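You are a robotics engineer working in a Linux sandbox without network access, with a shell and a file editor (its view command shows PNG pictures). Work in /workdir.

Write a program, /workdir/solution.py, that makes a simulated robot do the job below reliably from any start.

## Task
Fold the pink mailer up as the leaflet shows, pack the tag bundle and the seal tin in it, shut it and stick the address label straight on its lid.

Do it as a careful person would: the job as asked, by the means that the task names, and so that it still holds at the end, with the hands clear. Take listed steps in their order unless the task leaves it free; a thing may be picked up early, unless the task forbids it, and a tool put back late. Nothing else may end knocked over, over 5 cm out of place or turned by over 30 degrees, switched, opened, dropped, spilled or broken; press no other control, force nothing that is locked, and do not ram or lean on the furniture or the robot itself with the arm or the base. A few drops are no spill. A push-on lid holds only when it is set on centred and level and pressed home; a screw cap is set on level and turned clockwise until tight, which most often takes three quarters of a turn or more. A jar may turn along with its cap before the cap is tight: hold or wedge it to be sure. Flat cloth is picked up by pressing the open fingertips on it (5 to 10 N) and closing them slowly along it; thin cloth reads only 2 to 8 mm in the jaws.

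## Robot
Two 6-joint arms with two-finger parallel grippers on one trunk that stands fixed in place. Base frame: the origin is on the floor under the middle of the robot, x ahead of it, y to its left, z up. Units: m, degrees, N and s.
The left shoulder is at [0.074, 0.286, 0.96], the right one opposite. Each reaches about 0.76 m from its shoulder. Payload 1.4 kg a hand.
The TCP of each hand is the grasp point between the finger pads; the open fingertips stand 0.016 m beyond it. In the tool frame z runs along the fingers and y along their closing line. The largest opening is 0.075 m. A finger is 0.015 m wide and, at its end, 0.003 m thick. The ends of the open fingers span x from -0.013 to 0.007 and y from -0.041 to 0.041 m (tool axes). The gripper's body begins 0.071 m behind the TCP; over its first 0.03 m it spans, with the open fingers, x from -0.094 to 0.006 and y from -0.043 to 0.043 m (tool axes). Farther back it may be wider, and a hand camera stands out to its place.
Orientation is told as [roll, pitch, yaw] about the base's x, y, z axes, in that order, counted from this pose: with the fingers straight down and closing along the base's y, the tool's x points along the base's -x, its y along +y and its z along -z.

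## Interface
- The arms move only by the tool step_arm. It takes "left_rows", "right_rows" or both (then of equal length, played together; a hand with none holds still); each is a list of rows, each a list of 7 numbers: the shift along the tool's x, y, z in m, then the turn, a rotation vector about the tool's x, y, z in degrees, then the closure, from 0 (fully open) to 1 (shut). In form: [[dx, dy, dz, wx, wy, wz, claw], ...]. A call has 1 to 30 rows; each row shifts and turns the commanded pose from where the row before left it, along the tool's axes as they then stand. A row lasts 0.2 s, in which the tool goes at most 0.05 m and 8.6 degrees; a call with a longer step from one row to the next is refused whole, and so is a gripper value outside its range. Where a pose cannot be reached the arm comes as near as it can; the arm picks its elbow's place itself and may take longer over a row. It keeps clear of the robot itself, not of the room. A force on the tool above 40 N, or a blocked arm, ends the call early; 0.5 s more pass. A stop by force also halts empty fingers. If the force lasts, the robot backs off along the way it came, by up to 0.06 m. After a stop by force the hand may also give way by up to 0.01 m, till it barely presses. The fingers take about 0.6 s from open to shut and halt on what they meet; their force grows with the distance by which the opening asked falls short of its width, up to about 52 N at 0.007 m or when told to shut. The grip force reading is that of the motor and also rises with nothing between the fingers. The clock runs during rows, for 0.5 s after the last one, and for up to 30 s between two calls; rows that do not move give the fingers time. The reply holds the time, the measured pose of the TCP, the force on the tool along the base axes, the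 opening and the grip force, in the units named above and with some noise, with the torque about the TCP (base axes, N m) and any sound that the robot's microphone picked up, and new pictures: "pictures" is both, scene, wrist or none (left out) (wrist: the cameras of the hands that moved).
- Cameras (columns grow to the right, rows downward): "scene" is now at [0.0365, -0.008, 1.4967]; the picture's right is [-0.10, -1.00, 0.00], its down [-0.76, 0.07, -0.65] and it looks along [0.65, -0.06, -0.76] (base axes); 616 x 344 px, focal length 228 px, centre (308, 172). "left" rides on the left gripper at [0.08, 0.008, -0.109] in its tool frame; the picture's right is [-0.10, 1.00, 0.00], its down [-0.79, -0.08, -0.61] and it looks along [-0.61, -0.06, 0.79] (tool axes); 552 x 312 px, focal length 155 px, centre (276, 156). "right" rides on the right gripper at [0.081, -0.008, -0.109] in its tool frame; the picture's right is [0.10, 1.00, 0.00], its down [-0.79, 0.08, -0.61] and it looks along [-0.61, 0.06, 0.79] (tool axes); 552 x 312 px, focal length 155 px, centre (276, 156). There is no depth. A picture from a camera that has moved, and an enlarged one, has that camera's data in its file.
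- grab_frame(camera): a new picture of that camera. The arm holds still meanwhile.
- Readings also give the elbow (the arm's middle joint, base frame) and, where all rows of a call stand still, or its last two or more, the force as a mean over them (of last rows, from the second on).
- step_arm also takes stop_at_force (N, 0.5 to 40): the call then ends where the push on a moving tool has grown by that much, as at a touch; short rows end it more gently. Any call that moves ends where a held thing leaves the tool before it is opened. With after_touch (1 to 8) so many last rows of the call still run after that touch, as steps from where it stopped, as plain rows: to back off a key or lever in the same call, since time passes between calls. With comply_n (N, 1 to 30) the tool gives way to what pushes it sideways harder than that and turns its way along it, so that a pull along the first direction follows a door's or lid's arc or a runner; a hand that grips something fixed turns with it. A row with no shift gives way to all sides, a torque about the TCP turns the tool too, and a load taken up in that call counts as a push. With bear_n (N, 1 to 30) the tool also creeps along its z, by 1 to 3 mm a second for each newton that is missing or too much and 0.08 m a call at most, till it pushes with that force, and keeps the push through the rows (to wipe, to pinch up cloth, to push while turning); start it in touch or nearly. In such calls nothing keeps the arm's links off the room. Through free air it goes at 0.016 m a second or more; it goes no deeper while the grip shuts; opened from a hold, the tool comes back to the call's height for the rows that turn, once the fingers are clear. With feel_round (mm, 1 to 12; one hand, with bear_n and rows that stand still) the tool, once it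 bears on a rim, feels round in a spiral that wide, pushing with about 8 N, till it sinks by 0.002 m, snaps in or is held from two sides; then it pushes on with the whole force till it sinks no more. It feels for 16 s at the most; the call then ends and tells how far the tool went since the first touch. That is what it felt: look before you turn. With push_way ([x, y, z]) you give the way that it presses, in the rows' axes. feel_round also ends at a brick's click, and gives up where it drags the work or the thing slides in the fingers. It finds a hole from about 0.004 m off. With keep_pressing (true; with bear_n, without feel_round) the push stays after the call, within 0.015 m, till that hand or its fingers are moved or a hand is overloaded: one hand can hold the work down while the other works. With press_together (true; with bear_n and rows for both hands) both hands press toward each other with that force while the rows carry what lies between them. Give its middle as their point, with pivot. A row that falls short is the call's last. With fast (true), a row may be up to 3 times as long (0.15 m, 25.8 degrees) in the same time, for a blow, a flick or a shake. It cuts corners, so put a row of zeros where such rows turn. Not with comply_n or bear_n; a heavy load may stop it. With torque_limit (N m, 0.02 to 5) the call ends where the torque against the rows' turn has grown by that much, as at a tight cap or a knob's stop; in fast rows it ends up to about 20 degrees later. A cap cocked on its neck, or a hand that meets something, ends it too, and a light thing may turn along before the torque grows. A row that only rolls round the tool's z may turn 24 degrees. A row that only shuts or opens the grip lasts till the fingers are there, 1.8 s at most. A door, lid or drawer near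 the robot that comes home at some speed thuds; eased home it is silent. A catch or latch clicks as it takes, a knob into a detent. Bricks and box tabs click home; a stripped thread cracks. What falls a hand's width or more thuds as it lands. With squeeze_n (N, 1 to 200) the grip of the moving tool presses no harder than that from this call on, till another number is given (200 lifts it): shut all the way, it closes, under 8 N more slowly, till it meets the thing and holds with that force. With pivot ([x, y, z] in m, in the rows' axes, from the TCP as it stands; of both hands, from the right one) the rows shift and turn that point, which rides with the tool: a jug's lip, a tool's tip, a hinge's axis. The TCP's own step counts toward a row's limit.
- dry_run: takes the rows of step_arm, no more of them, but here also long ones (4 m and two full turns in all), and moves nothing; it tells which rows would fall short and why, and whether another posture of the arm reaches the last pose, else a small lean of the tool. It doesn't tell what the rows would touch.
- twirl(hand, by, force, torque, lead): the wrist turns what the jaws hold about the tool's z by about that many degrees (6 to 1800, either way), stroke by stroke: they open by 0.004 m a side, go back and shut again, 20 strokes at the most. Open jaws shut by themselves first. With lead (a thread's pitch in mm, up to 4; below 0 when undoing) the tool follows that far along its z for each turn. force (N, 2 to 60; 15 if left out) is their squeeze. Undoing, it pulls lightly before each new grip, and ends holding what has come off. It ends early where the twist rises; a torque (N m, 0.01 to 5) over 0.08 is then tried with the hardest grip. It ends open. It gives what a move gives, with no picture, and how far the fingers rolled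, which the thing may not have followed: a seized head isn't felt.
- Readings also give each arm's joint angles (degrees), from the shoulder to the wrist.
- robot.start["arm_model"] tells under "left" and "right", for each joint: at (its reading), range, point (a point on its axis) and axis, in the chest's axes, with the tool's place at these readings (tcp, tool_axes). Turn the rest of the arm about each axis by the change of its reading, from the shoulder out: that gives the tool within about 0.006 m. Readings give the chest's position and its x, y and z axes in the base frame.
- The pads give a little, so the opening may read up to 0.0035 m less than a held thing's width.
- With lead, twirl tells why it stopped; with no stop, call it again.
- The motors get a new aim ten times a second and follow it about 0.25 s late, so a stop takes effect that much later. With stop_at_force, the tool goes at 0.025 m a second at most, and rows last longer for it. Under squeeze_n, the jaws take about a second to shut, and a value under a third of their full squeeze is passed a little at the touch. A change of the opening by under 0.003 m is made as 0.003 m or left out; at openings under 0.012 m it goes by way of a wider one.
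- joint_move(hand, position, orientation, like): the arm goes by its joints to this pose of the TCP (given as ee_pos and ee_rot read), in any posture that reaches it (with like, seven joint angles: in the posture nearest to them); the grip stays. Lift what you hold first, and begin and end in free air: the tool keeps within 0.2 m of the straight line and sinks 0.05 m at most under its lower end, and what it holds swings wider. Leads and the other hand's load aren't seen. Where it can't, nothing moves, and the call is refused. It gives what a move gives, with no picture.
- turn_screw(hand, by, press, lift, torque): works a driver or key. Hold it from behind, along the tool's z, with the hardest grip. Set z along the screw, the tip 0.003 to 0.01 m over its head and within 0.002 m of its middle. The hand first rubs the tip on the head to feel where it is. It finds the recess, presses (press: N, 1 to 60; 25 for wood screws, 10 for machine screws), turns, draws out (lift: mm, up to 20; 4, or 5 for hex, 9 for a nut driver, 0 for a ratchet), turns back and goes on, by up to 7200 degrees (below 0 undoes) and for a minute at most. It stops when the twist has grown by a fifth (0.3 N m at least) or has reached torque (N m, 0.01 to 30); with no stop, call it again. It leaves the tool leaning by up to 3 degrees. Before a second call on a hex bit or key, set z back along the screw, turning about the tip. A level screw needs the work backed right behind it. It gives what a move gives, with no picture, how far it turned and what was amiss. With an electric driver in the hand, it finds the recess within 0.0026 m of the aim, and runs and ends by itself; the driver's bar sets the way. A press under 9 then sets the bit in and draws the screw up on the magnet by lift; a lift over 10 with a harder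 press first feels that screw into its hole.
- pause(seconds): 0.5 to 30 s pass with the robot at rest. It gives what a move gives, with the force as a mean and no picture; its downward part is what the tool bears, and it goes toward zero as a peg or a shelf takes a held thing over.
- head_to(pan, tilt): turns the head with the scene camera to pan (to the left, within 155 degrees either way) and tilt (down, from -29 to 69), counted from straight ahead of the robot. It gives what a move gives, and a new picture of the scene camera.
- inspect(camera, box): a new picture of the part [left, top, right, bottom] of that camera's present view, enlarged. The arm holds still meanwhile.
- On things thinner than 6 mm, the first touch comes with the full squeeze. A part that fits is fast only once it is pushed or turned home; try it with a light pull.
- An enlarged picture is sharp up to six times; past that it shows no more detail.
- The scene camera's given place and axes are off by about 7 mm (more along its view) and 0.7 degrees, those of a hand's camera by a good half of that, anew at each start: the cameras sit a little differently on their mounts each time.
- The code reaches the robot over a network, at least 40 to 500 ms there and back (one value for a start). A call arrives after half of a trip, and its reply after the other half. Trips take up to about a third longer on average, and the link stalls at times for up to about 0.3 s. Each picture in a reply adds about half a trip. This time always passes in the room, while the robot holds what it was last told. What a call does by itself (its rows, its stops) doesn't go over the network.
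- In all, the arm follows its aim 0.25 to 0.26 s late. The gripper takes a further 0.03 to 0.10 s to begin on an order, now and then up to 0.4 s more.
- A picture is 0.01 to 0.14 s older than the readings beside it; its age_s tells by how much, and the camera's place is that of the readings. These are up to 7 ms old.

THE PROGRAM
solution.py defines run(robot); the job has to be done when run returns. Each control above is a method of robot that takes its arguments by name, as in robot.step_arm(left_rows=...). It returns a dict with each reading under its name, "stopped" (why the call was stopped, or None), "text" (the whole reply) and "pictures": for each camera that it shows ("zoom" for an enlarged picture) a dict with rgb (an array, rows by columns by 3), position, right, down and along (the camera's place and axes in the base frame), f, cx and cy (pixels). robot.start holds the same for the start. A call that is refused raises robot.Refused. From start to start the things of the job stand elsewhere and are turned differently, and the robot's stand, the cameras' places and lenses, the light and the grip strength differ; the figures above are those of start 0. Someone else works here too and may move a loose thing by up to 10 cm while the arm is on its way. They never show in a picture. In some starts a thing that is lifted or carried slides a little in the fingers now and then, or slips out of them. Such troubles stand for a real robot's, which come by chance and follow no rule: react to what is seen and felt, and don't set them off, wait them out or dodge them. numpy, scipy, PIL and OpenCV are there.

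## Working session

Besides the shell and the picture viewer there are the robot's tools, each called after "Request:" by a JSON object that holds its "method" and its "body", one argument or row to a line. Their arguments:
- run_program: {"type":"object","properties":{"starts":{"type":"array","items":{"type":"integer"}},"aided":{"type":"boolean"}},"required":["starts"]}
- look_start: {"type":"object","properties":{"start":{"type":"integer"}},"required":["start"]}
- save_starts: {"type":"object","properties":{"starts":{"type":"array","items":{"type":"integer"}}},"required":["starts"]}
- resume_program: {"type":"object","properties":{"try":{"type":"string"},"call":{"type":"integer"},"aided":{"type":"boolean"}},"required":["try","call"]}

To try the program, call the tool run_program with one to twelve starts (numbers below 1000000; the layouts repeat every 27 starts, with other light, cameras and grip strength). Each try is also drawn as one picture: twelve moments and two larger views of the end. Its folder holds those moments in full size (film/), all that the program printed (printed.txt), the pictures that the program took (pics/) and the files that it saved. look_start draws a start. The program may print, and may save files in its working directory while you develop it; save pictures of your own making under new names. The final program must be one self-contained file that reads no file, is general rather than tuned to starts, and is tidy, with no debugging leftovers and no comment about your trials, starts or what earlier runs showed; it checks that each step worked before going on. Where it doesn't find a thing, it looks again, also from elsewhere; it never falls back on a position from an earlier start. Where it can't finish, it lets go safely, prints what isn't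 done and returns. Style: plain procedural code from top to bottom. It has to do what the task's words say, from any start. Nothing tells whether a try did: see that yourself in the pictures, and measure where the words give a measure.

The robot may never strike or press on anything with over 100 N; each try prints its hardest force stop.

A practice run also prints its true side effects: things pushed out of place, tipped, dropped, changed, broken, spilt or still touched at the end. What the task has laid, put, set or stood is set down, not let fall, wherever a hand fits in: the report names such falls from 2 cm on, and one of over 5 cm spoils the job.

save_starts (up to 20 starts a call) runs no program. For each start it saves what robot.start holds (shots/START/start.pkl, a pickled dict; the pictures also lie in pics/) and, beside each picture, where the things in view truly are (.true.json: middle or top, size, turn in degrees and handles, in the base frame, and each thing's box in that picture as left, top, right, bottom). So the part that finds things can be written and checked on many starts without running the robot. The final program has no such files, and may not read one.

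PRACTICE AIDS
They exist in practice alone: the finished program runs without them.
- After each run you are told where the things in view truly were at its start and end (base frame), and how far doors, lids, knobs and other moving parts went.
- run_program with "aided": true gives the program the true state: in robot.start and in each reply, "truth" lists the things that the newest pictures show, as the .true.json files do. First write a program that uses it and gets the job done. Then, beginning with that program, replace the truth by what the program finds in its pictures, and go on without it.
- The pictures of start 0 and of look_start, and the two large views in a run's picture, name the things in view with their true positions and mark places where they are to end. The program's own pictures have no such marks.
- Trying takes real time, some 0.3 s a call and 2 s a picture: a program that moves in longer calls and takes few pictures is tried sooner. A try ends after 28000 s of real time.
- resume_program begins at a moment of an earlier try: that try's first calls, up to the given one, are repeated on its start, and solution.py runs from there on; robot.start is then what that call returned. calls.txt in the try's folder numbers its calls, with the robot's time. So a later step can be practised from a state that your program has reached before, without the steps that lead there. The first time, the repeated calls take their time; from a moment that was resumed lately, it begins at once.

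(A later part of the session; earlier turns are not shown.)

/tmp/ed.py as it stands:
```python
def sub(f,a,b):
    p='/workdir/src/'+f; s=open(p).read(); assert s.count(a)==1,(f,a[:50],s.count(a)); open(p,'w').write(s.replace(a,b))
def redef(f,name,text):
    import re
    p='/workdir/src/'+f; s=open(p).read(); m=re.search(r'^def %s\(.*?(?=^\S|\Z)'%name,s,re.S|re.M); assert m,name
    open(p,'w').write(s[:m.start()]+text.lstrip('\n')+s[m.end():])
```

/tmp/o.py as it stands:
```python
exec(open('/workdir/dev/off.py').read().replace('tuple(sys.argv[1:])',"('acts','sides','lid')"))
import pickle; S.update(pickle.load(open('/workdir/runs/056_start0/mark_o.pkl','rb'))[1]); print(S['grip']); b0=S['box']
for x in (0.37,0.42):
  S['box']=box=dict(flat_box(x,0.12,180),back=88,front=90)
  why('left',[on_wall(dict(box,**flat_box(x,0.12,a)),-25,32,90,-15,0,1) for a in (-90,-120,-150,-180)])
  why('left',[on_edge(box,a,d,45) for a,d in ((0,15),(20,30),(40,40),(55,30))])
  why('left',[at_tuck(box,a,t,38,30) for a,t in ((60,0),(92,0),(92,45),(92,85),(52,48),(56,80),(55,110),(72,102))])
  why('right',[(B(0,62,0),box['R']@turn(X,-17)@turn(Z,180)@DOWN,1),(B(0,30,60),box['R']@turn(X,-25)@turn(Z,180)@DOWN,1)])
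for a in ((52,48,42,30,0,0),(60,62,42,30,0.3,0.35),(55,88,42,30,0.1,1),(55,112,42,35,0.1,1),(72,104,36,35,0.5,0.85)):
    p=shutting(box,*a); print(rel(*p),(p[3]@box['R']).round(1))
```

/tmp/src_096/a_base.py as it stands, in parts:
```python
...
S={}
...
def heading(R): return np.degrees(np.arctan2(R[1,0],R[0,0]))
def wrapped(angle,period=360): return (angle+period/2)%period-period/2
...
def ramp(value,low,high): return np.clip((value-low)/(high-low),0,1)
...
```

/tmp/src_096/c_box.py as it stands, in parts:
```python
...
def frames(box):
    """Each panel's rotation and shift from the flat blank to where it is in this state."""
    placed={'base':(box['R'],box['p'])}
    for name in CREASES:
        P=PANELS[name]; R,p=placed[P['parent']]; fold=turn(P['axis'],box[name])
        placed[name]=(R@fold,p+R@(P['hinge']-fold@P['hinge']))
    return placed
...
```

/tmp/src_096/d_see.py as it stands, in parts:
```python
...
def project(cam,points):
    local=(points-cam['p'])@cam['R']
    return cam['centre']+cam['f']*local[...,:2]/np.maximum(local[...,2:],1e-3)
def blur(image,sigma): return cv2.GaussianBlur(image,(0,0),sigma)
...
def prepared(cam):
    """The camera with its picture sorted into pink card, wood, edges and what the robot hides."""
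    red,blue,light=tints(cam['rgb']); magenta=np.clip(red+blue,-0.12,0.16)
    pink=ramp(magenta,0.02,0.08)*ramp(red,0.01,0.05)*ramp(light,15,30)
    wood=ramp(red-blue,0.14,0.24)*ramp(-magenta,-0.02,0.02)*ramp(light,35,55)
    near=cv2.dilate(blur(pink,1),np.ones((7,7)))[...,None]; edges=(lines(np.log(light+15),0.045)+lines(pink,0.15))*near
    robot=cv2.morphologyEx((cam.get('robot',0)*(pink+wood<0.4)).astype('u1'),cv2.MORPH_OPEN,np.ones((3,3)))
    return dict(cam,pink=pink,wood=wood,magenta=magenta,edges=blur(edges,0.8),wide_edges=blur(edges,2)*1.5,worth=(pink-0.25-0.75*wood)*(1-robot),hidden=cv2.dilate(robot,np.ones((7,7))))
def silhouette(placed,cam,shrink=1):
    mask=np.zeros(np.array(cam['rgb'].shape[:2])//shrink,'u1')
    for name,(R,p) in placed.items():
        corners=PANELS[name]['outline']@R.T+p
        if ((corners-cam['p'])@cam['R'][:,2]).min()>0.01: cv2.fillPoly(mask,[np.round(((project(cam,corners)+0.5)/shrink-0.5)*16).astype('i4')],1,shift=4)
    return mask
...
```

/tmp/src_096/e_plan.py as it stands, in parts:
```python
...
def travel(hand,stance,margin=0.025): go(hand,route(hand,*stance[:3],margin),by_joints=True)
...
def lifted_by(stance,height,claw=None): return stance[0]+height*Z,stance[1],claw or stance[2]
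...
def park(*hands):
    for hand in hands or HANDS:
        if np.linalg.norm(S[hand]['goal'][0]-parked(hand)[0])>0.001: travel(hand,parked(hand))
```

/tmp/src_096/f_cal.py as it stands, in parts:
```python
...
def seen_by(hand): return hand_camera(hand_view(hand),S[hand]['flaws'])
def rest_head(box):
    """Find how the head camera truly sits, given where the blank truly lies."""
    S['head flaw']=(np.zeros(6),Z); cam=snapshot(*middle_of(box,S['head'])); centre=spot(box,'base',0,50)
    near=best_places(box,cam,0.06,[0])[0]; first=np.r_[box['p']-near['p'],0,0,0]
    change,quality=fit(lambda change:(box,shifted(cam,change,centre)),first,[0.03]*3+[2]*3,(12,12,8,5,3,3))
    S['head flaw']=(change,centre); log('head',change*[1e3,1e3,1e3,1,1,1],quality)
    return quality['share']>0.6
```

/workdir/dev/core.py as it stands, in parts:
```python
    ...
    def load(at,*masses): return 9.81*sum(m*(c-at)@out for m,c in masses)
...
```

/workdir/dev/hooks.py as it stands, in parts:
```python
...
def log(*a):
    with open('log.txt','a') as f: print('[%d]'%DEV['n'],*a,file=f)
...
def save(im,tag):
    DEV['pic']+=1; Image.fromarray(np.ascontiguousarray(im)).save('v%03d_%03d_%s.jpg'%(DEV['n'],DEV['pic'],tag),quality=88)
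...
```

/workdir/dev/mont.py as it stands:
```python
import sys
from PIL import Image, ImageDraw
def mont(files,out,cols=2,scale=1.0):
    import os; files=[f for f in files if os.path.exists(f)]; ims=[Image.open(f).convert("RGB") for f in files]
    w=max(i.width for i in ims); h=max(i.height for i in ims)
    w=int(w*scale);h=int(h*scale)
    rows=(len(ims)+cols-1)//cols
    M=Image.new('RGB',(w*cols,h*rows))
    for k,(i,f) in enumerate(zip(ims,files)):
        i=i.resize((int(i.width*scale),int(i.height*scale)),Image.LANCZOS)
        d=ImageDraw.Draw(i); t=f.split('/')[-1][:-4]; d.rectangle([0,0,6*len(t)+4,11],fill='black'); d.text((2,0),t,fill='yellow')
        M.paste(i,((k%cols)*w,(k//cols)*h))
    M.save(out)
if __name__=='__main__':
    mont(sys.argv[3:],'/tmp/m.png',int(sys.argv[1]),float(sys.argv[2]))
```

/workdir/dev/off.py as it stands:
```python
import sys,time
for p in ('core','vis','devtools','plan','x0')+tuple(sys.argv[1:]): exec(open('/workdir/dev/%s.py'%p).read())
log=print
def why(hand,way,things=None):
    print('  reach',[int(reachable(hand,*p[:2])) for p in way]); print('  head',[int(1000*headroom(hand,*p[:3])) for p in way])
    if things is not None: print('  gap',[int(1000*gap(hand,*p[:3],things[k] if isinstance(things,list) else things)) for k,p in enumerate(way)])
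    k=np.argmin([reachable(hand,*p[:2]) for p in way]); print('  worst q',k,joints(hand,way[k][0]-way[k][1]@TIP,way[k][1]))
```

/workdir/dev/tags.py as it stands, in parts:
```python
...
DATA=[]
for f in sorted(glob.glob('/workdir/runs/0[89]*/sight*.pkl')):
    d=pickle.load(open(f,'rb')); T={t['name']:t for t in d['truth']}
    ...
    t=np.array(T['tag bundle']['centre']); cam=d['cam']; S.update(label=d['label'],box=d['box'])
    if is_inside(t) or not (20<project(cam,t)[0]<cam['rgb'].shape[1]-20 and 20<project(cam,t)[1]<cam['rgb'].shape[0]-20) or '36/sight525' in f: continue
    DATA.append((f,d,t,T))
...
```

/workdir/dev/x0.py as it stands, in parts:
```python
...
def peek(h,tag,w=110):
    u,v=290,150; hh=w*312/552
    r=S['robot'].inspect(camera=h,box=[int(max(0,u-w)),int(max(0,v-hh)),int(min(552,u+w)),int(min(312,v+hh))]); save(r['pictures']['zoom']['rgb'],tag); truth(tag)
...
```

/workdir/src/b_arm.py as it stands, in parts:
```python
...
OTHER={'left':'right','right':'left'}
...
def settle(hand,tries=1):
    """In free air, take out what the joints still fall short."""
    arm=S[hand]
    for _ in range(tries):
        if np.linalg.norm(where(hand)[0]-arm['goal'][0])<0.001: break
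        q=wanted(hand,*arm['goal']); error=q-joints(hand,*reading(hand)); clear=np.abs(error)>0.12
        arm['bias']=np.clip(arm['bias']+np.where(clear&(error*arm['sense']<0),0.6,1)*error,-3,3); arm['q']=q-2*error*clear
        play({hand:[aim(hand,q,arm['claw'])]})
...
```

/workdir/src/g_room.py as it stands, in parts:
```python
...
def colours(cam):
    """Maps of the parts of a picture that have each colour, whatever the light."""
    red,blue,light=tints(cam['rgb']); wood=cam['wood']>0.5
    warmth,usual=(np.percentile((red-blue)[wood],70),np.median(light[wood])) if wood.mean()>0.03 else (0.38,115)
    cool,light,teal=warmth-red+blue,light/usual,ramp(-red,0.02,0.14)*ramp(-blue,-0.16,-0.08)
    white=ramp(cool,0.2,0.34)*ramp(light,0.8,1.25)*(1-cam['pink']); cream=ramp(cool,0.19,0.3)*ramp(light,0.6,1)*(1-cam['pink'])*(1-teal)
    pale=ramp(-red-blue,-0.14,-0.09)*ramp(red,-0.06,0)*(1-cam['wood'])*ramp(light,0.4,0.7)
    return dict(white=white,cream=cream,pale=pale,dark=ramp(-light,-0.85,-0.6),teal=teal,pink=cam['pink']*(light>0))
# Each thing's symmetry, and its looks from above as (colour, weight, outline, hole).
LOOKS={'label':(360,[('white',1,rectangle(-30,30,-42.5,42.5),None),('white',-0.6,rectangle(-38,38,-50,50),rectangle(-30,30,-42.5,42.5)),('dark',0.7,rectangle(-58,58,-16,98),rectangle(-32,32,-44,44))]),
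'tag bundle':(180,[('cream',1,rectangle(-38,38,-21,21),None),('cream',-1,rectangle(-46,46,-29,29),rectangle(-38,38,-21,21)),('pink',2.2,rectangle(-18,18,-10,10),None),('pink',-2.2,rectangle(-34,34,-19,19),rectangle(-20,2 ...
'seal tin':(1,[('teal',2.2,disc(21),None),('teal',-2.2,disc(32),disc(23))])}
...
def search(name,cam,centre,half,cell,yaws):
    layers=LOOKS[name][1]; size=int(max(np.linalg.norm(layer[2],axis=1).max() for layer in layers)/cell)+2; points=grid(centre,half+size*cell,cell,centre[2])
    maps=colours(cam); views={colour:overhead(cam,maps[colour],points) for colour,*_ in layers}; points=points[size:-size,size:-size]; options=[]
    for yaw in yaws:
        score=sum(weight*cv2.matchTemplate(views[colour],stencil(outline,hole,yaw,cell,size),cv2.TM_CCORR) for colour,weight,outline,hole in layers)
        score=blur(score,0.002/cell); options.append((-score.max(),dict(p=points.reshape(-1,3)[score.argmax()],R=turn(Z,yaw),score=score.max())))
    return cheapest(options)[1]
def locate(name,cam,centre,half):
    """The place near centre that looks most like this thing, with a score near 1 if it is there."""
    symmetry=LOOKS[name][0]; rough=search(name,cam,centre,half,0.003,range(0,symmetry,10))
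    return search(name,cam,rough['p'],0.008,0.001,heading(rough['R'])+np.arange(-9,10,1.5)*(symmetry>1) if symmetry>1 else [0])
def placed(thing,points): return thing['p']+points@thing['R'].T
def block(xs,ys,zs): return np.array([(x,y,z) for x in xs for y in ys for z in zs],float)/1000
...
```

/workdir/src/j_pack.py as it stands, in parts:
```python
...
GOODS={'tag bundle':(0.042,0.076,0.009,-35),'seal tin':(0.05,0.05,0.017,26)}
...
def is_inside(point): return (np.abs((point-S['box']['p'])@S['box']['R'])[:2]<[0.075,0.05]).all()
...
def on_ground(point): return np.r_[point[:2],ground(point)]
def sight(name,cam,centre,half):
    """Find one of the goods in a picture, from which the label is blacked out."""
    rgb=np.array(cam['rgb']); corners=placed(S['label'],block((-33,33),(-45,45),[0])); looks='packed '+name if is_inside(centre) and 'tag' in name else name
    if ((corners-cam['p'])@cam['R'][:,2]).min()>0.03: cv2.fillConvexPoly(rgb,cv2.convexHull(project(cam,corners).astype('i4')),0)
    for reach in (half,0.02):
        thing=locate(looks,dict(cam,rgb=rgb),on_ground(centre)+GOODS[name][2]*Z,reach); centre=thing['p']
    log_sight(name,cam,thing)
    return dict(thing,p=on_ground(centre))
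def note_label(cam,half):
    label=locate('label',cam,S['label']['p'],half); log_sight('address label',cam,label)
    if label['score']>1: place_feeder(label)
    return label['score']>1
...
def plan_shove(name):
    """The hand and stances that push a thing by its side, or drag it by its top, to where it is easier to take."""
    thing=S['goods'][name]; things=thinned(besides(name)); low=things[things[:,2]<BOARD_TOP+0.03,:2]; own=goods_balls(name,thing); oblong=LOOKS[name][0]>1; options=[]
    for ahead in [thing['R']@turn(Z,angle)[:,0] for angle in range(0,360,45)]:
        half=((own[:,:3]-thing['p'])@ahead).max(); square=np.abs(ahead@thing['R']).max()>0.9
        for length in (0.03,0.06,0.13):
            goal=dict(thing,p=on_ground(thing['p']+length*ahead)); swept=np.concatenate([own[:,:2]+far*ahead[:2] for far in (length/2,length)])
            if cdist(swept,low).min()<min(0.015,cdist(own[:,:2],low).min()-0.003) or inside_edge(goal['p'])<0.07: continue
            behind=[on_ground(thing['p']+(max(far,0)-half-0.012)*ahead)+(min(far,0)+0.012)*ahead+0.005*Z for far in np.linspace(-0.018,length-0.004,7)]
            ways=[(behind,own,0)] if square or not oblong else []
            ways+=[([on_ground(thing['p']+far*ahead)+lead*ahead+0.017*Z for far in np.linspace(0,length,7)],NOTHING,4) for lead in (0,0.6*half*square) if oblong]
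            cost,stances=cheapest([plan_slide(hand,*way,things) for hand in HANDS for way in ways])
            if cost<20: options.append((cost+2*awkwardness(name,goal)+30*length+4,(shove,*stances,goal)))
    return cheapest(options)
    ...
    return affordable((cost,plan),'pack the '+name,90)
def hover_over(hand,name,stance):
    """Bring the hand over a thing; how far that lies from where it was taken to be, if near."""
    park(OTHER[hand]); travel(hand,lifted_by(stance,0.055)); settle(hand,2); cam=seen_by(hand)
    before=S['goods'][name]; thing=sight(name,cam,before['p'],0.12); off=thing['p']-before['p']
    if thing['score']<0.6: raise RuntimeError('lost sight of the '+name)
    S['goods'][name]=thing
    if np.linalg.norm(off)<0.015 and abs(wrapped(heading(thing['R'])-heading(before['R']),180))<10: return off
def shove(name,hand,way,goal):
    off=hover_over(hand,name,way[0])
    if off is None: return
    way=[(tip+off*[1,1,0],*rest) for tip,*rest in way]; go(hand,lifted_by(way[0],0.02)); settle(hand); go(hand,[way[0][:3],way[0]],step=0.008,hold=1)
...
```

View /tmp/m.png

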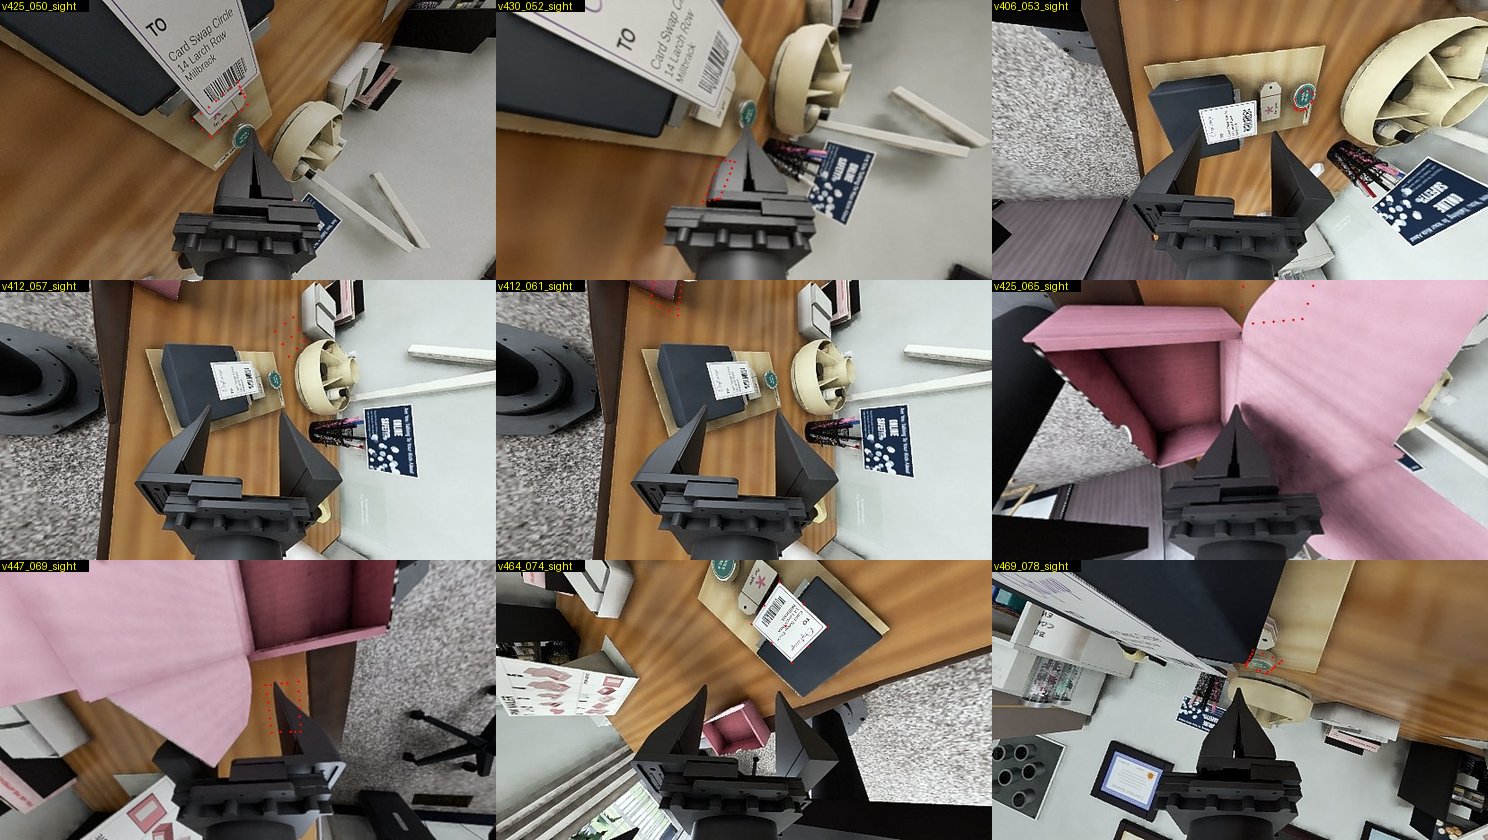

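```bash
cd /workdir; cat > /tmp/e.py <<'E'
exec(open('/workdir/dev/ed.py').read())
sub('g_room.py',"teal=teal,pink=cam['pink']*(light>0))","teal=teal,star=cam['pink']*ramp(blur(cream,4),0.1,0.25))")
sub('g_room.py',"('pink',2.2,","('star',2.2,"); sub('g_room.py',"('pink',-2.2,","('star',-2.2,")
redef('j_pack.py','hover_over','''
def hover_over(hand,name,stance):
    """Bring the hand over a thing; how far that lies from where it was taken to be, if near."""
    park(OTHER[hand]); travel(hand,lifted_by(stance,0.055)); settle(hand,2); cam=seen_by(hand)
    before=S['goods'][name]; thing=sight(name,cam,before['p'],0.12); off=thing['p']-before['p']
    # The label may hide it from here.
    if thing['score']<0.75: return 0*off
    S['goods'][name]=thing
    if np.linalg.norm(off)<0.015 and abs(wrapped(heading(thing['R'])-heading(before['R']),180))<10: return off
''')
sub('j_pack.py',"for lead in (0,0.6*half*square) if oblong","for lead in (0,0.35*half*square) if oblong")
E
python3 /tmp/e.py; sed -i "s#runs/0\[89\]\*/sight#runs/0[89]*/sight#; s#or '36/sight525' in f: continue#or '36/sight525' in f or d['thing']['score']<0.8 and '097' in f or np.linalg.norm((d['thing']['p']-t)[:2])>0.04 and '097' in f: continue#" dev/tags.py; python3 dev/tags.py; cat > /tmp/v.py <<'E'
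exec(open('/workdir/dev/o.py').read())
def log_sight(*a): pass
for f in sorted(glob.glob('runs/097_start75/sight4[1-5]*.pkl')):
    d=pickle.load(open(f,'rb'))
    if d['name']!='tag bundle': continue
    S.update(label=d['label'],box=d['box']); a=sight('tag bundle',prepared(d['cam']),d['thing']['p'],0.12); print(f[-7:-4],'%.2f %.2f'%(d['thing']['score'],a['score']),(a['p']*1000).round())
E
python3 /tmp/v.py; cut -c1-170 runs/097_start65/log.txt | head -30; python3 dev/mont.py 4 0.7 runs/097_start65/v*room.jpg $(ls runs/097_start65/v*look.jpg | head -3)
```

```text
 40 score [0.83 0.88 1.03 1.08] yaw err [1.5 3.5 7.5] rival [0.3  0.45 0.57]
    90_start10/474 0.85 err 13 yaw 0 rival 0.47
    96_start36/505 0.83 err 11 yaw -2 rival 0.43
    97_start75/393 0.88 err 9 yaw 2 rival 0.46
414 1.03 0.70 [647. -65. 759.]
419 1.18 0.81 [487. 190. 750.]
425 0.85 0.24 [522. 145. 750.]
430 1.16 0.66 [580. 141. 750.]
436 1.18 0.28 [371. 251. 750.]
441 1.41 0.49 [370. 134. 752.]
447 1.19 0.42 [317. 237. 750.]
453 1.08 0.51 [319. 210. 750.]
[0] #### ready  t=0 real=0
[6] survey label [ 0.707 -0.244] -179 1.49 ([0.709, -0.234], -179.0) edge 0.009 0.332
[7] head [  6.958   4.307 -12.206   0.045  -0.462  -0.419] {'agreeing': 153, 'share': 0.59765625, 'doubt': array([0.001, 0.   , 0.001, 0.439, 0.216, 0.241])}
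[70]   look (446 32 -89 t0) 0.71 T(455 35 751 -88 t0) 
[70] flaws 10 [-0.649 -4.397  5.972] [-0.941 -4.263  5.883]
[71] head [  7.845   4.766 -12.333   0.052  -0.485  -0.813] {'agreeing': 154, 'share': 0.5992217898832685, 'doubt': array([0.001, 0.   , 0.001, 0.432, 0.21 , 0.236])}
[72] head [  7.451   4.808 -11.969   0.052  -0.491  -0.854] {'agreeing': 149, 'share': 0.5797665369649806, 'doubt': array([0.001, 0.   , 0.001, 0.416, 0.208, 0.23 ])}
[135]   look (447 32 -89 t0) 0.71 T(455 35 751 -88 t0) 
[135] flaws 10 [-0.336 -4.936  6.509] [-1.725 -3.939  6.44 ]
[136] head [  7.544   4.572 -11.957   0.036  -0.514  -0.859] {'agreeing': 147, 'share': 0.5719844357976653, 'doubt': array([0.001, 0.   , 0.001, 0.414, 0.208, 0.231])}
[137] head [  7.649   4.551 -12.061   0.091  -0.51   -0.822] {'agreeing': 149, 'share': 0.5797665369649806, 'doubt': array([0.001, 0.   , 0.001, 0.419, 0.21 , 0.232])}
[200]   look (447 32 -89 t0) 0.67 T(455 35 751 -88 t0) 
[200] flaws 10 [-0.841 -4.084  6.019] [-1.728 -4.037  6.13 ]
[201] head [  7.541   4.604 -12.01    0.111  -0.502  -0.787] {'agreeing': 147, 'share': 0.57421875, 'doubt': array([0.001, 0.   , 0.001, 0.424, 0.21 , 0.236])}
[201] FAILED ^^^^^^^^^^^^^^^^^^^^^^^^^^^^^
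RuntimeError: could not measure the arms against the mailer
```

View /tmp/m.png

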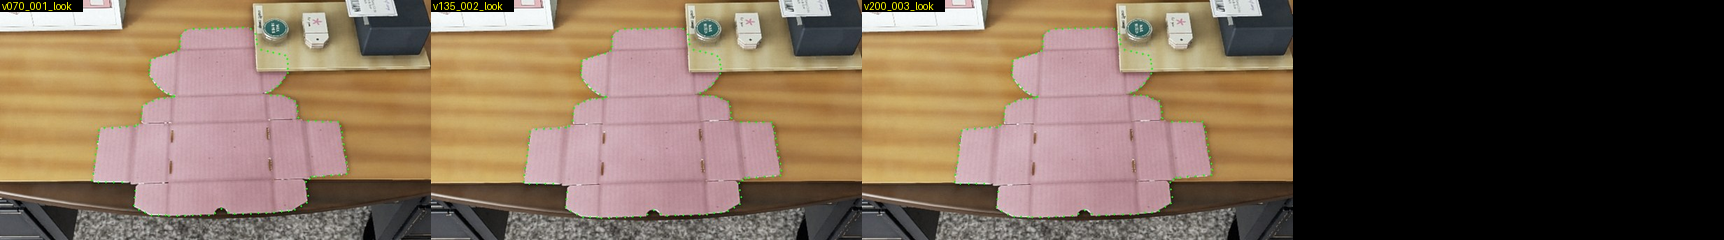

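```bash
cd /workdir; cat > /tmp/e.py <<'E'
exec(open('/workdir/dev/ed.py').read())
sub('f_cal.py',"return quality['share']>0.6","return quality['agreeing']>100")
redef('j_pack.py','sight','''
def sight(name,cam,centre,half):
    """Find one of the goods in a picture, from which the label and the empty mailer are blacked out."""
    rgb=np.array(cam['rgb']); corners=placed(S['label'],block((-33,33),(-45,45),[0])); looks='packed '+name if is_inside(centre) and 'tag' in name else name
    if ((corners-cam['p'])@cam['R'][:,2]).min()>0.03: cv2.fillConvexPoly(rgb,cv2.convexHull(project(cam,corners).astype('i4')),0)
    if not is_inside(centre): rgb[silhouette(frames(S['box']),cam)>0]=0
    for reach in (half,0.02):
        thing=locate(looks,dict(cam,rgb=rgb),on_ground(centre)+GOODS[name][2]*Z,reach); centre=thing['p']
    log_sight(name,cam,thing)
    return dict(thing,p=on_ground(centre))
''')
E
python3 /tmp/e.py; python3 /tmp/v.py;  for s in 67 78; do echo "-- $s"; sed -n '/#### sleft/,$p' runs/097_start$s/log.txt | cut -c1-175 | grep -vE 'cost|grip left|grip right' | head -34; done
```

```text
414 1.03 0.70 [647. -65. 759.]
419 1.18 0.03 [494. 176. 750.]
425 0.85 0.01 [472. 238. 750.]
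430 1.16 0.66 [580. 141. 750.]
436 1.18 0.29 [371. 251. 750.]
441 1.41 0.38 [361. 250. 750.]
447 1.19 0.43 [318. 239. 750.]
453 1.08 0.51 [319. 210. 750.]
-- 67
[343] #### sleft  t=860 real=1186
[343] == close the left side
[349]     peek T(394 143 774 -100 t24)  front 65 back 76 RFE 89 RBE 70 LFE 88 LBE 86
[359]   look (386 150 -99 t0) 0.87 T(391 138 751 -101 t0)  front 88 back 76 RFE 89/84 RBE 70 LFE 88 LBE 86 LW 42/47 LG ?/26
[364]     peek T(391 138 751 -100 t0)  front 89 back 92 lid 10 RFE 89 RBE 70 LFE 88 LBE 88 LG 26
[374]     peek T(391 138 751 -100 t0)  front 89 back 68 RFE 89 RBE 70 LFE 103 LBE 94 LW 91 LR 28 LL 78 LG 59
[376]     peek T(391 138 751 -100 t0)  front 89 back 68 RFE 89 RBE 70 LFE 103 LBE 92 LW 91 LR 19 LL 95 LG 59
[387]     peek T(393 139 752 -100 t1)  front 89 back 74 RFE 89 RBE 70 LFE 90 LBE 89 LW 90 LR 22 LL 109 LG 59
[392]   stopped: stopped in row 4 (left hand): the held thing left the tool; the commanded pose is now the 
[396]   stopped: stopped in row 4 (left hand): the held thing left the tool; the commanded pose is now the 
[400]     peek T(397 143 753 -100 t1)  front 88 back 82 RFE 89 RBE 70 LFE 89 LBE 89 LW 87 LR 35 LL 101 LG 56
[401]   stopped: stopped in row 5 (left hand): the held thing left the tool; the commanded pose is now the 
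[403]   stopped: stopped in row 9 (left hand): the held thing left the tool; the commanded pose is now the 
[407]   stopped: stopped in row 3 (left hand): the held thing left the tool; the commanded pose is now the 
[411]   stopped: stopped in row 3 (left hand): the held thing left the tool; the commanded pose is now the 
[412] heard 
[414]     peek T(395 138 752 -101 t0)  front 89 back 82 RFE 89 RBE 70 LFE 90 LBE 90 LW 90 LR 55 LL 124 LG 54
[423]   look (405 149 -98 t0) 0.77 T(409 137 751 -99 t0)  front 52 back 80/84 lid 1/-4 RFE ?/94 RBE ?/69 LFE 88 LBE 86 LW 52/45 LR 31/86 LL 73/25 LG 54
[424]   look (405 149 -98 t0) 0.76 T(409 137 751 -99 t0)  front 52 back 80/84 lid 1/-4 RFE ?/93 RBE ?/68 LFE 88 LBE 86 LW 52/45 LR 31/85 LL 73/25 LG 54
[424] == close the left side
[432]   look (388 152 -98 t0) 0.74 T(393 140 751 -100 t0)  front 88 back 79 RFE 89/85 RBE 70 LFE 88 LBE 86/77 LW 51/46 LR ?/84 LL 73/25 LG ?/55
[437]     peek T(393 140 751 -100 t0)  front 89 back 92 lid 10 RFE 89 RBE 70 LBE 89 LW 50 LR 34 LL 83 LG 49
[444]     peek T(393 140 751 -100 t0)  front 88 back 85 RFE 89 RBE 70 LFE 89 LBE 89 LW 85 LR 34 LL 97 LG 49
[446]     peek T(393 140 751 -100 t0)  front 88 back 85 RFE 89 RBE 70 LFE 89 LBE 89 LW 86 LR 40 LL 94 LG 49
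[447]   stopped: stopped in row 7 (left hand): the held thing left the tool; the commanded pose is now the 
[452]   stopped: stopped in row 3 (left hand): the held thing left the tool; the commanded pose is now the 
[456]   stopped: stopped in row 4 (left hand): the held thing left the tool; the commanded pose is now the 
[460]     peek T(397 146 752 -99 t1)  front 86 back 81 RFE 89 RBE 70 LFE 89 LBE 89 LW 87 LR 39 LL 97 LG 56
[461]   stopped: stopped in row 6 (left hand): the held thing left the tool; the commanded pose is now the 
[463]   stopped: stopped in row 11 (left hand): the held thing left the tool; the commanded pose is now the
[464]   stopped: stopped in row 1 (left hand): the held thing left the tool; the commanded pose is now the 
[465]   stopped: stopped in row 1 (left hand): the held thing left the tool; the commanded pose is now the 
[469]   stopped: stopped in row 3 (left hand): the held thing left the tool; the commanded pose is now the 
[473]   stopped: stopped in row 3 (left hand): the held thing left the tool; the commanded pose is now the 
-- 78
[339] #### sleft  t=827 real=1090
[339] == close the left side
[346]     peek T(410 178 773 -87 t22)  front 66 back 75 lid -10 RFE 83 RBE 83 LFE 86 LBE 92
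[356] poor look 0.60 T(408 173 751 -88 t1)  front 89 back 75/70 lid -10/-2 RFE 83/91 RBE 83 LFE 86 LBE 92 LW 42/47 LG ?/27
[356]   look (423 151 -89 t0) 0.60 T(408 173 751 -88 t1)  front 89 back 75/70 lid -10/-2 RFE 83/91 RBE 83 LFE 86 LBE 92 LW 42/47 LG ?/27
[361]     peek T(408 174 753 -88 t2)  front 91 back 92 lid 4 RFE 83 RBE 83 LBE 92 LG 16
[371]     peek T(409 173 751 -88 t0)  front 89 back 80 RFE 83 RBE 83 LFE 90 LBE 95 LW 90 LR 67 LL 53 LG 14
[373]     peek T(409 173 751 -88 t0)  front 89 back 81 RFE 83 RBE 83 LFE 90 LBE 94 LW 90 LR 71 LL 56 LG 14
[374]   stopped: stopped in row 6 (left hand): the held thing left the tool; the commanded pose is now the 
[379]   stopped: stopped in row 4 (left hand): the held thing left the tool; the commanded pose is now the 
[383]   stopped: stopped in row 3 (left hand): the held thing left the tool; the commanded pose is now the 
[387]     peek T(410 176 751 -87 t0)  front 88 back 84 RFE 83 RBE 83 LFE 89 LBE 89 LW 86 LR 50 LL 85
[388]   stopped: stopped in row 5 (left hand): the held thing left the tool; the commanded pose is now the 
[390]   stopped: stopped in row 9 (left hand): the held thing left the tool; the commanded pose is now the 
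[391]   stopped: stopped in row 1 (left hand): the held thing left the tool; the commanded pose is now the 
[395]   stopped: stopped in row 4 (left hand): the held thing left the tool; the commanded pose is now the 
[399]   stopped: stopped in row 4 (left hand): the held thing left the tool; the commanded pose is now the 
[403]     peek T(411 177 751 -87 t0)  front 88 back 84 RFE 83 RBE 83 LFE 89 LBE 89 LW 86 LR 49 LL 87
[404]   stopped: stopped in row 5 (left hand): the held thing left the tool; the commanded pose is now the 
[409]   stopped: stopped in row 4 (left hand): the held thing left the tool; the commanded pose is now the 
[413]   stopped: stopped in row 4 (left hand): the held thing left the tool; the commanded pose is now the 
[414] heard 
[416]     peek T(412 173 751 -88 t1)  front 89 back 85 RFE 83 RBE 83 LFE 90 LBE 90 LW 90 LR 76 LL 104
[424]   look (441 153 -88 t0) 0.69 T(425 175 751 -86 t0)  front 54 back 83 lid -3 RFE ?/90 RBE ?/84 LFE 86 LBE 88/101 LW 51 LR 43/91 LL 64/17 LG 14/21
[425]   look (441 153 -88 t0) 0.69 T(425 175 751 -86 t0)  front 54 back 83 lid -3/-7 RFE ?/91 RBE ?/86 LFE 86 LBE 88/104 LW 51/47 LR 43/91 LL 64/19 LG 14/19
[425] == close the left side
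[433] poor look 0.61 T(404 175 751 -87 t0)  front 89 back 80 lid -3 RFE 83/91 RBE 83 LFE 87 LBE ?/106 LW ?/48 LR ?/88 LL 64/20 LG ?/19
[433]   look (420 154 -89 t0) 0.61 T(404 175 751 -87 t0)  front 89 back 80 lid -3 RFE 83/91 RBE 83 LFE 87 LBE ?/106 LW ?/48 LR ?/88 LL 64/20 LG ?/19
[438]     peek T(404 174 752 -87 t1)  front 90 back 90 lid 3 RFE 83 RBE 83 LBE 88 LR 43 LL 64 LG 12
[445]     peek T(404 173 751 -88 t0)  front 89 back 87 RFE 83 RBE 83 LFE 89 LBE 89 LW 85 LR 43 LL 88 LG 13
[447]     peek T(404 173 751 -88 t0)  front 89 back 87 RFE 83 RBE 83 LFE 89 LBE 89 LW 86 LR 52 LL 82 LG 13
[448]   stopped: stopped in row 5 (left hand): the held thing left the tool; the commanded pose is now the 
[450]   stopped: stopped in row 8 (left hand): the held thing left the tool; the commanded pose is now the 
[451]   stopped: stopped in row 1 (left hand): the held thing left the tool; the commanded pose is now the 
```

```bash
cd /workdir; python3 dev/mont.py 4 0.62 runs/097_start67/v3{49,64,74,76,87}*peek.jpg runs/097_start67/v414*peek.jpg runs/097_start78/v3{61,71,73,87}*peek.jpg runs/097_start78/v416*peek.jpg runs/097_start78/v356*look.jpg; for s in 56 61 66 69 71 76 58 75 80; do echo "-- $s"; sed -n '/#### sleft/,/#### sright/p' runs/097_start$s/log.txt | cut -c1-145 | grep -E 'peek' | sed -n 3,4p | sed -E 's/RFE [0-9]+ RBE [0-9]+//'; done; grep -h 'flaws\|head' runs/097_start{67,78}/log.txt | cut -c1-120
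```

```text
-- 56
[379]     peek T(399 147 751 -99 t0)  front 89 back 86  LFE 90 LBE 90 LW 90 LR 102 LL 16 LG 9
[381]     peek T(399 147 751 -99 t0)  front 89 back 86  LFE 90 LBE 90 LW 90 LR 105 LL 22 LG 9
-- 61
[413]     peek T(370 191 751 -100 t0)  front 91 back 84  LFE 94 LBE 91 LW 90 LR 87 LL 34 LG 16
[415]     peek T(370 191 751 -100 t0)  front 90 back 86  LFE 93 LBE 90 LW 90 LR 100 LL 31 LG 16
-- 66
[381]     peek T(391 150 751 -99 t0)  front 89 back 83  LFE 90 LBE 93 LW 90 LR 83 LL 39 LG 12
[383]     peek T(391 150 751 -99 t0)  front 89 back 85  LFE 89 LBE 89 LW 89 LR 97 LL 34 LG 12
-- 69
[315]     peek T(381 164 751 -101 t0)  front 90 back 84  LFE 90 LBE 93 LW 90 LR 90 LL 32 LG 11
[317]     peek T(381 164 751 -101 t0)  front 90 back 86  LFE 90 LBE 91 LW 90 LR 102 LL 28 LG 11
-- 71
[372]     peek T(406 145 751 -100 t0)  front 89 back 84  LFE 95 LBE 92 LW 90 LR 88 LL 38 LG 16
[374]     peek T(406 145 751 -100 t0)  front 89 back 85  LFE 92 LBE 89 LW 89 LR 98 LL 34 LG 16
-- 76
[405]     peek T(380 161 751 -97 t1)  front 90 back 88  LFE 90 LBE 90 LW 90 LR 104 LL 17 LG 15
[407]     peek T(380 161 751 -97 t0)  front 90 back 88  LFE 90 LBE 90 LW 90 LR 103 LL 27 LG 15
-- 58
[330]     peek T(417 209 751 -91 t1)  front 90 back 85  LFE 94 LBE 90 LW 90 LR 97 LL 26 LG 16
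[332]     peek T(417 209 751 -91 t1)  front 90 back 86  LFE 94 LBE 90 LW 90 LR 102 LL 26 LG 16
-- 75
[305]     peek T(421 206 751 -92 t1)  front 90 back 86  LFE 94 LBE 90 LW 90 LR 101 LL 18 LG 16
[307]     peek T(421 206 751 -92 t0)  front 90 back 86  LFE 91 LBE 90 LW 90 LR 103 LL 26 LG 16
-- 80
[361]     peek T(407 149 751 -99 t0)  front 88 back 85  LFE 90 LBE 92 LW 90 LR 95 LL 24 LG 10
[363]     peek T(407 149 751 -99 t0)  front 88 back 86  LFE 90 LBE 90 LW 90 LR 103 LL 26 LG 10
[7] head [ 0.765 -0.558 -5.015 -0.934  0.325  0.423] {'agreeing': 201, 'share': 0.788235294117647, 'doubt': array([0.001
[71] flaws 10 [-4.711  1.981  7.511] [-4.033  2.469 -2.139]
[72] head [-6.067 10.811 -5.079 -1.038  0.357  1.888] {'agreeing': 203, 'share': 0.7898832684824902, 'doubt': array([0.0
[7] head [ 0.185  1.048  1.045 -1.101 -0.424 -0.851] {'agreeing': 172, 'share': 0.6745098039215687, 'doubt': array([0.00
[70] flaws 10 [-9.831 -0.308 13.384] [-2.925  3.26  -0.52 ]
[71] head [ 11.365 -18.931   1.544  -1.079  -0.407  -1.964] {'agreeing': 169, 'share': 0.6627450980392157, 'doubt': arra
```

View /tmp/m.png

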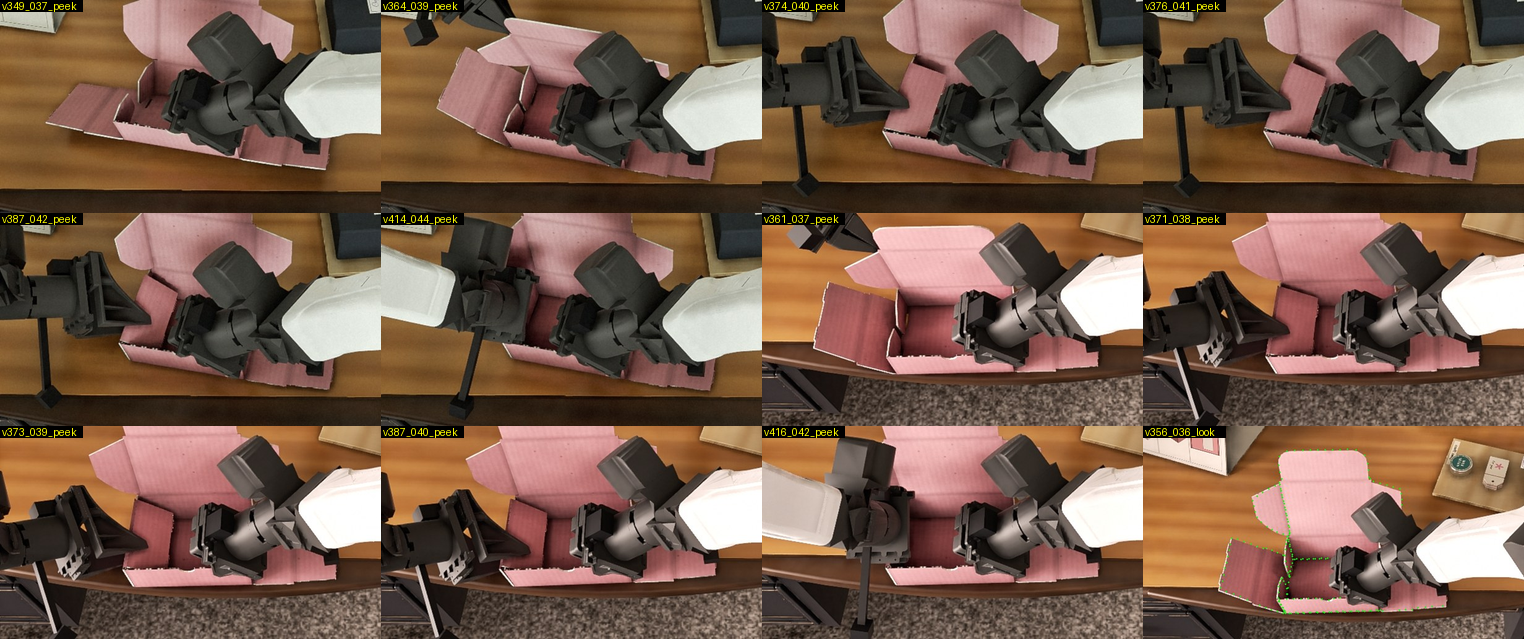

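```bash
cd /workdir; cat > /tmp/t.py <<'E'
import re,sys,glob
for d in sorted(glob.glob('/workdir/runs/09[67]_*')):
    t=open(d+'/log.txt').read()
    if '#### bright' not in t: continue
    t=t[t.index('#### over'):]; t=t[:t.index('#### sright')] if '#### sright' in t else t[:t.index('heard')] if 'heard' in t else t
    out=[]
    for l in t.split('\n'):
        m=re.search(r'== (.*)',l)
        if m: out.append('|'+''.join(w[0] for w in m[1].split() if w not in('the',)).upper()[:5])
        m=re.search(r'(look|peek) .*back (\d+)(?:/\d+)?(?: lid (-?\d+))?',l)
        if m and 'poor' not in l: out.append(('' if m[1]=='look' else 'p')+m[2]+(',%s'%m[3] if m[3] else ''))
    print(d[-11:-8]+d[-2:],' '.join(out)[:330])
E
python3 /tmp/t.py
```

```text
09628 |SBWU p146 85 |FRBE p63 65 |FLBE p64 65,0 |LLB p73,-23 73,-10 |FRFE p72 73,-9 |FLFE p73 74,-9 |CLS p73,-9 72,-9 p92 p84 p86 p87
09630 |SBWU p148,17 90,7 |FRBE p69,5 69,5 |FLBE p70,5 71,5 |LLB p78,-37 78,-20 |FRFE p76 75,-18 |FLFE p74 75,-18 |CLS p73,-18 73,-18 p92,-6 p84 p86 p84
09632 |SBWU p150,7 90 |FRBE p65 63 |FLBE p71 73,-1 |LLB p80,-35 80 |FRFE |MMIP 77,-17 p75 76 |FLFE p75 75 |CLS p75,-17 74 |CLS p75,-16 75,-16 p92,-10 p86 p87 p85
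09633 |SBWU p148,20 88,10 |FRBE p66,8 67,8 |FLBE p71,8 71,8 |LLB p79,-12 79,-2 |LLB |MMIP 77,-0 p84,-14 83,-2 |LLB |MMIP 78,-1 p86 86,-2
09635 |SBWU p147,19 86,9 |FRBE p64,6 64,6 |FLBE p68,6 68,6 |LLB p76,-32 75,-16 |FRFE p74 74,-15 |FLFE p73 73,-15 |CLS p72,-14 72,-14 p92,-4 p83 p85 p84
09636 |SBWU p132,-34 70,-14 |SBWU |MMIP 67,-15 p148,-10 84,-13 |FRBE p72,-13 78,-14 |FRBE |MMIP 79,-14 p64,-14 65,-14 |FLBE p65,-14 64,-14 |FRFE p65 70 |FLFE p69 71 |CLS p71,-16 71,-16 p92,-5 p86 p86 p87
09637 |SBWU p148,16 87,6 |FRBE p63,5 65,5 |FLBE p70,5 70,5 |LLB p78,-37 78,-20 |FRFE p76 75,-18 |FLFE p74 74,-18 |CLS p72,-18 72,-18 p92,-11 p84 p86 p84
09641 |SBWU |MMIP 49 p147,4 86 |FRBE |MMIP 81 p63 63 |FLBE p69 70,1 |LLB p77,-35 77,-18 |FRFE p75 74,-17 |FLFE p74 74,-17 |CLS p73,-17 73,-17 p92,-8 p84 p86 p87
09645 |SBWU p149,8 87 |FRBE p65 65,-0 |FLBE p74 74,-0 |FRFE p75 75,-0 |FLFE p76 78,-0 |CLS p76 76 p92,8 p83 p84 p86
09646 |SBWU p146,-6 85 |FRBE p63 63,-0 |FLBE p68 68,-0 |LLB p76,-31 76,-16 |FRFE p74 74,-14 |FLFE p72 73,-14 |CLS p73,-14 72,-14 p92 p85 p86 p84
09647 |SBWU p148,14 89,5 |FRBE p64 66 |FLBE p76,4 77,4 |FLBEF p70,4 71,4 |LLB p79,-36 79,-18 |FRFE p77 76,-17 |FLFE p74 75,-17 |CLS p74,-17 74,-17 p92,-6 p85 p86 p84
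09650 |SBWU p150,8 87 |FRBE p64 64 |FLBE p68 69,-0 |LLB p76,-32 75,-17 |FRFE p75 76 |FLFE |MMIP 75,-15 p74 76,-15 |CLS p74,-15 75,-15 p92,-8 p86 p86 p85
09756 |SBWU p149,7 88 |FRBE p66 66 |FLBE p92 86,-1 |FLBE |MMIP 81,-0 p69 70,-0 |LLB p77,-29 77,-15 |FRFE p76 77,-14 |FLFE p75 77,-13 |CLS p75,-13 75,-13 p92,-5 p86 p86 p85
09758 |SBWU p148,19 87,8 |FRBE p71,6 71,6 |FLBE p71,6 71,6 |LLB p79,-31 79,-16 |FRFE p76 75,-14 |FLFE |MMIP 74,-14 p73 74,-14 |CLS p72,-14 72,-14 p92,5 p85 p86 p87
09761 |SBWU p66 55 |SBWU |MMIP 52 p147,29 88,14 |FRBE p71,13 71,13 |FLBE p72,12 72,12 |LLB p79,-33 79,-17 |FRFE p76 75,-15 |FLFE p74 74,-15 |CLS p74,-15 74,-15 p92,-6 p84 p86 p87
09766 |SBWU 52 |SBWU p146,28 90,14 |FRBE p69,12 70,12 |FLBE p73,12 80,11 |LLB p87,-12 85,-2 |LLB |MMIP 79,-1 p85,-43 82 |FRFE p78 75 |FLFE p74 75 |CLS p73,-21 73 p92,-10 p83 p85 p84
09767 |SBWU p148,21 89,10 |FRBE p69,9 69,9 |FLBE p74,9 82,8 |LLB p88 86 |LLB |MMIP 79,8 p87 87 |LLB |MMIP 81,5 p87,-4 87 |FRFE |MMIP 82 p79 78 |FLFE p78 78,3 |CLS p76 76 p92,10 p68 p68 p74 p82
09769 |SBWU p148,23 88,11 |FRBE p69,10 69,10 |FLBE p69,10 69,10 |LLB p77,-32 77,-17 |FRFE p76 74,-15 |FLFE p75 75,-15 |CLS p74,-15 73,-15 p92,-8 p84 p86 p87
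09771 |SBWU p147,23 87 |FRBE |MMIP 80,10 p69,9 71 |FLBE p72,9 72 |LLB p80,-37 80 |FRFE p77 76 |FLFE p74 76 |CLS p73,-18 73,-18 p92,-6 p84 p85 p84 p87
09775 |SBWU p150,11 88 |FRBE p64 65 |FLBE p70 70,1 |LLB p78,-34 78,-17 |FRFE p76 76,-16 |FLFE p75 76,-16 |CLS p74,-16 74,-16 p92,-6 p86 p86 p87
09776 |SBWU p153,8 88 |FRBE p78 78,-1 |FLBE p76 78,-1 |LLB p85,-28 86,-14 |FRFE |MMIP 81,-12 p77 77 |FLFE p77 78 |CLS p77,-12 77,-12 p92,-4 p88 p88 p88
09778 |SBWU p148,7 88 |FRBE p64 65 |FLBE p66 68,-0 |LLB p75,-24 75 |FRFE p74 76 |FLFE |MMIP 76,-10 p76 74,-10 |CLS p75,-10 75,-10 p92,4 p80 p81 p84 p84
09780 |SBWU p149,7 87 |FRBE p73 74,0 |FLBE p70 72,0 |LLB p78,-35 79,-18 |FRFE p77 76,-17 |FLFE p75 76,-16 |CLS p74,-16 74,-16 p92,-7 p85 p86 p86
```

```bash
cd /workdir; python3 - <<'E'
from PIL import Image
import glob
fs=['097_start78/v371','097_start78/v373','097_start78/v387','097_start75/v305','097_start75/v307','097_start58/v332']
W=Image.new('RGB',(1500,900))
for k,f in enumerate(fs):
    im=Image.open(glob.glob('runs/'+f+'*peek.jpg')[0]); W.paste(im.crop((90,70,340,295)).resize((500,450),Image.LANCZOS),(k%3*500,k//3*450))
W.save('/tmp/m.png')
E
cat > /tmp/v.py <<'E'
exec(open('/workdir/dev/o.py').read())
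import re
for d in sorted(glob.glob('runs/09[67]_*')):
    t=open(d+'/log.txt').read()
    m=re.findall(r'flaws \d+ (\[.*?\]) (\[.*?\])',t)
    if '#### sleft' not in t: continue
    u=t[t.index('#### sleft'):]; l=re.search(r'look \((\d+) (\d+) (-?\d+).*T\((\d+) (\d+) \d+ (-?\d+)',u); r=re.search(r'LW (?:8|9)\d LR (\d+) LL (\d+)',u)
    print(d[5:8],d[-2:],m[-1][0].ljust(24),m[-1][1].ljust(24),[int(l[k])-int(l[k+3]) for k in (1,2,3)],r and r.groups())
E
python3 /tmp/v.py
```

```text
096 28 [-4.961 -4.081  4.781]   [-2.05   2.748  1.666]   [6, -1, 1] ('90', '26')
096 30 [-0.949  1.616 -1.769]   [ 1.002 -0.147  0.133]   [12, -5, -1] ('92', '22')
096 32 [0.447 5.36  0.744]      [-1.299 -0.718  1.856]   [0, -10, 0] ('100', '21')
096 35 [-4.948  0.052  7.172]   [ 6.508 -0.297 -7.408]   [0, 7, 1] ('86', '38')
096 36 [-3.994  0.678  5.739]   [-3.01  -0.466  5.936]   [-3, -3, 0] ('97', '19')
096 37 [-10.782  -3.041  12.595] [-8.576  1.85   2.391]   [-5, -1, 0] ('90', '30')
096 41 [-0.843 -4.26   1.34 ]   [-0.697  0.253 -1.338]   [-3, 4, 0] ('91', '29')
096 45 [-5.086 -1.762  8.062]   [-0.463 -2.07  -0.135]   [-4, -5, -1] ('85', '38')
096 46 [-8.421  1.767  9.524]   [-2.593 -3.117  1.365]   [-8, 14, 2] ('95', '24')
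096 47 [-4.289  4.056  1.311]   [-0.696  0.691  4.865]   [-4, 7, 1] ('96', '20')
096 50 [-2.436  1.545 -1.345]   [ 2.431  0.748 -3.909]   [15, -13, -1] ('103', '17')
097 56 [-3.864 -3.995  4.157]   [-2.732 -1.419 -0.433]   [-11, 1, 1] ('102', '16')
097 58 [-2.288  0.108  2.495]   [ 3.692 -4.153  0.061]   [0, 1, 1] ('97', '26')
097 61 [-1.137 -0.275  1.881]   [-6.463 -0.518  7.03 ]   [0, 9, 3] ('87', '34')
097 66 [-2.422  0.826 -0.223]   [-2.492  0.667  1.673]   [0, -2, 1] ('83', '39')
097 67 [-4.711  1.981  7.511]   [-4.033  2.469 -2.139]   [-5, 12, 2] ('28', '78')
097 69 [-5.792 -3.051  7.44 ]   [ 3.593 -2.374 -8.99 ]   [-7, 8, 2] ('90', '32')
097 71 [ 3.912 -0.135 -0.989]   [0.425 0.865 1.164]      [-17, 6, 1] ('88', '38')
097 75 [-3.902  3.051  9.104]   [4.741 1.692 1.225]      [-12, 6, 1] ('101', '18')
097 76 [ 0.791 -0.102  2.908]   [-6.918  0.138 10.457]   [9, -12, -1] ('104', '17')
097 78 [-9.831 -0.308 13.384]   [-2.925  3.26  -0.52 ]   [15, -22, -1] ('67', '53')
097 80 [-0.744  2.26   1.033]   [-2.287 -2.136  1.913]   [-14, 1, 0] ('95', '24')
```

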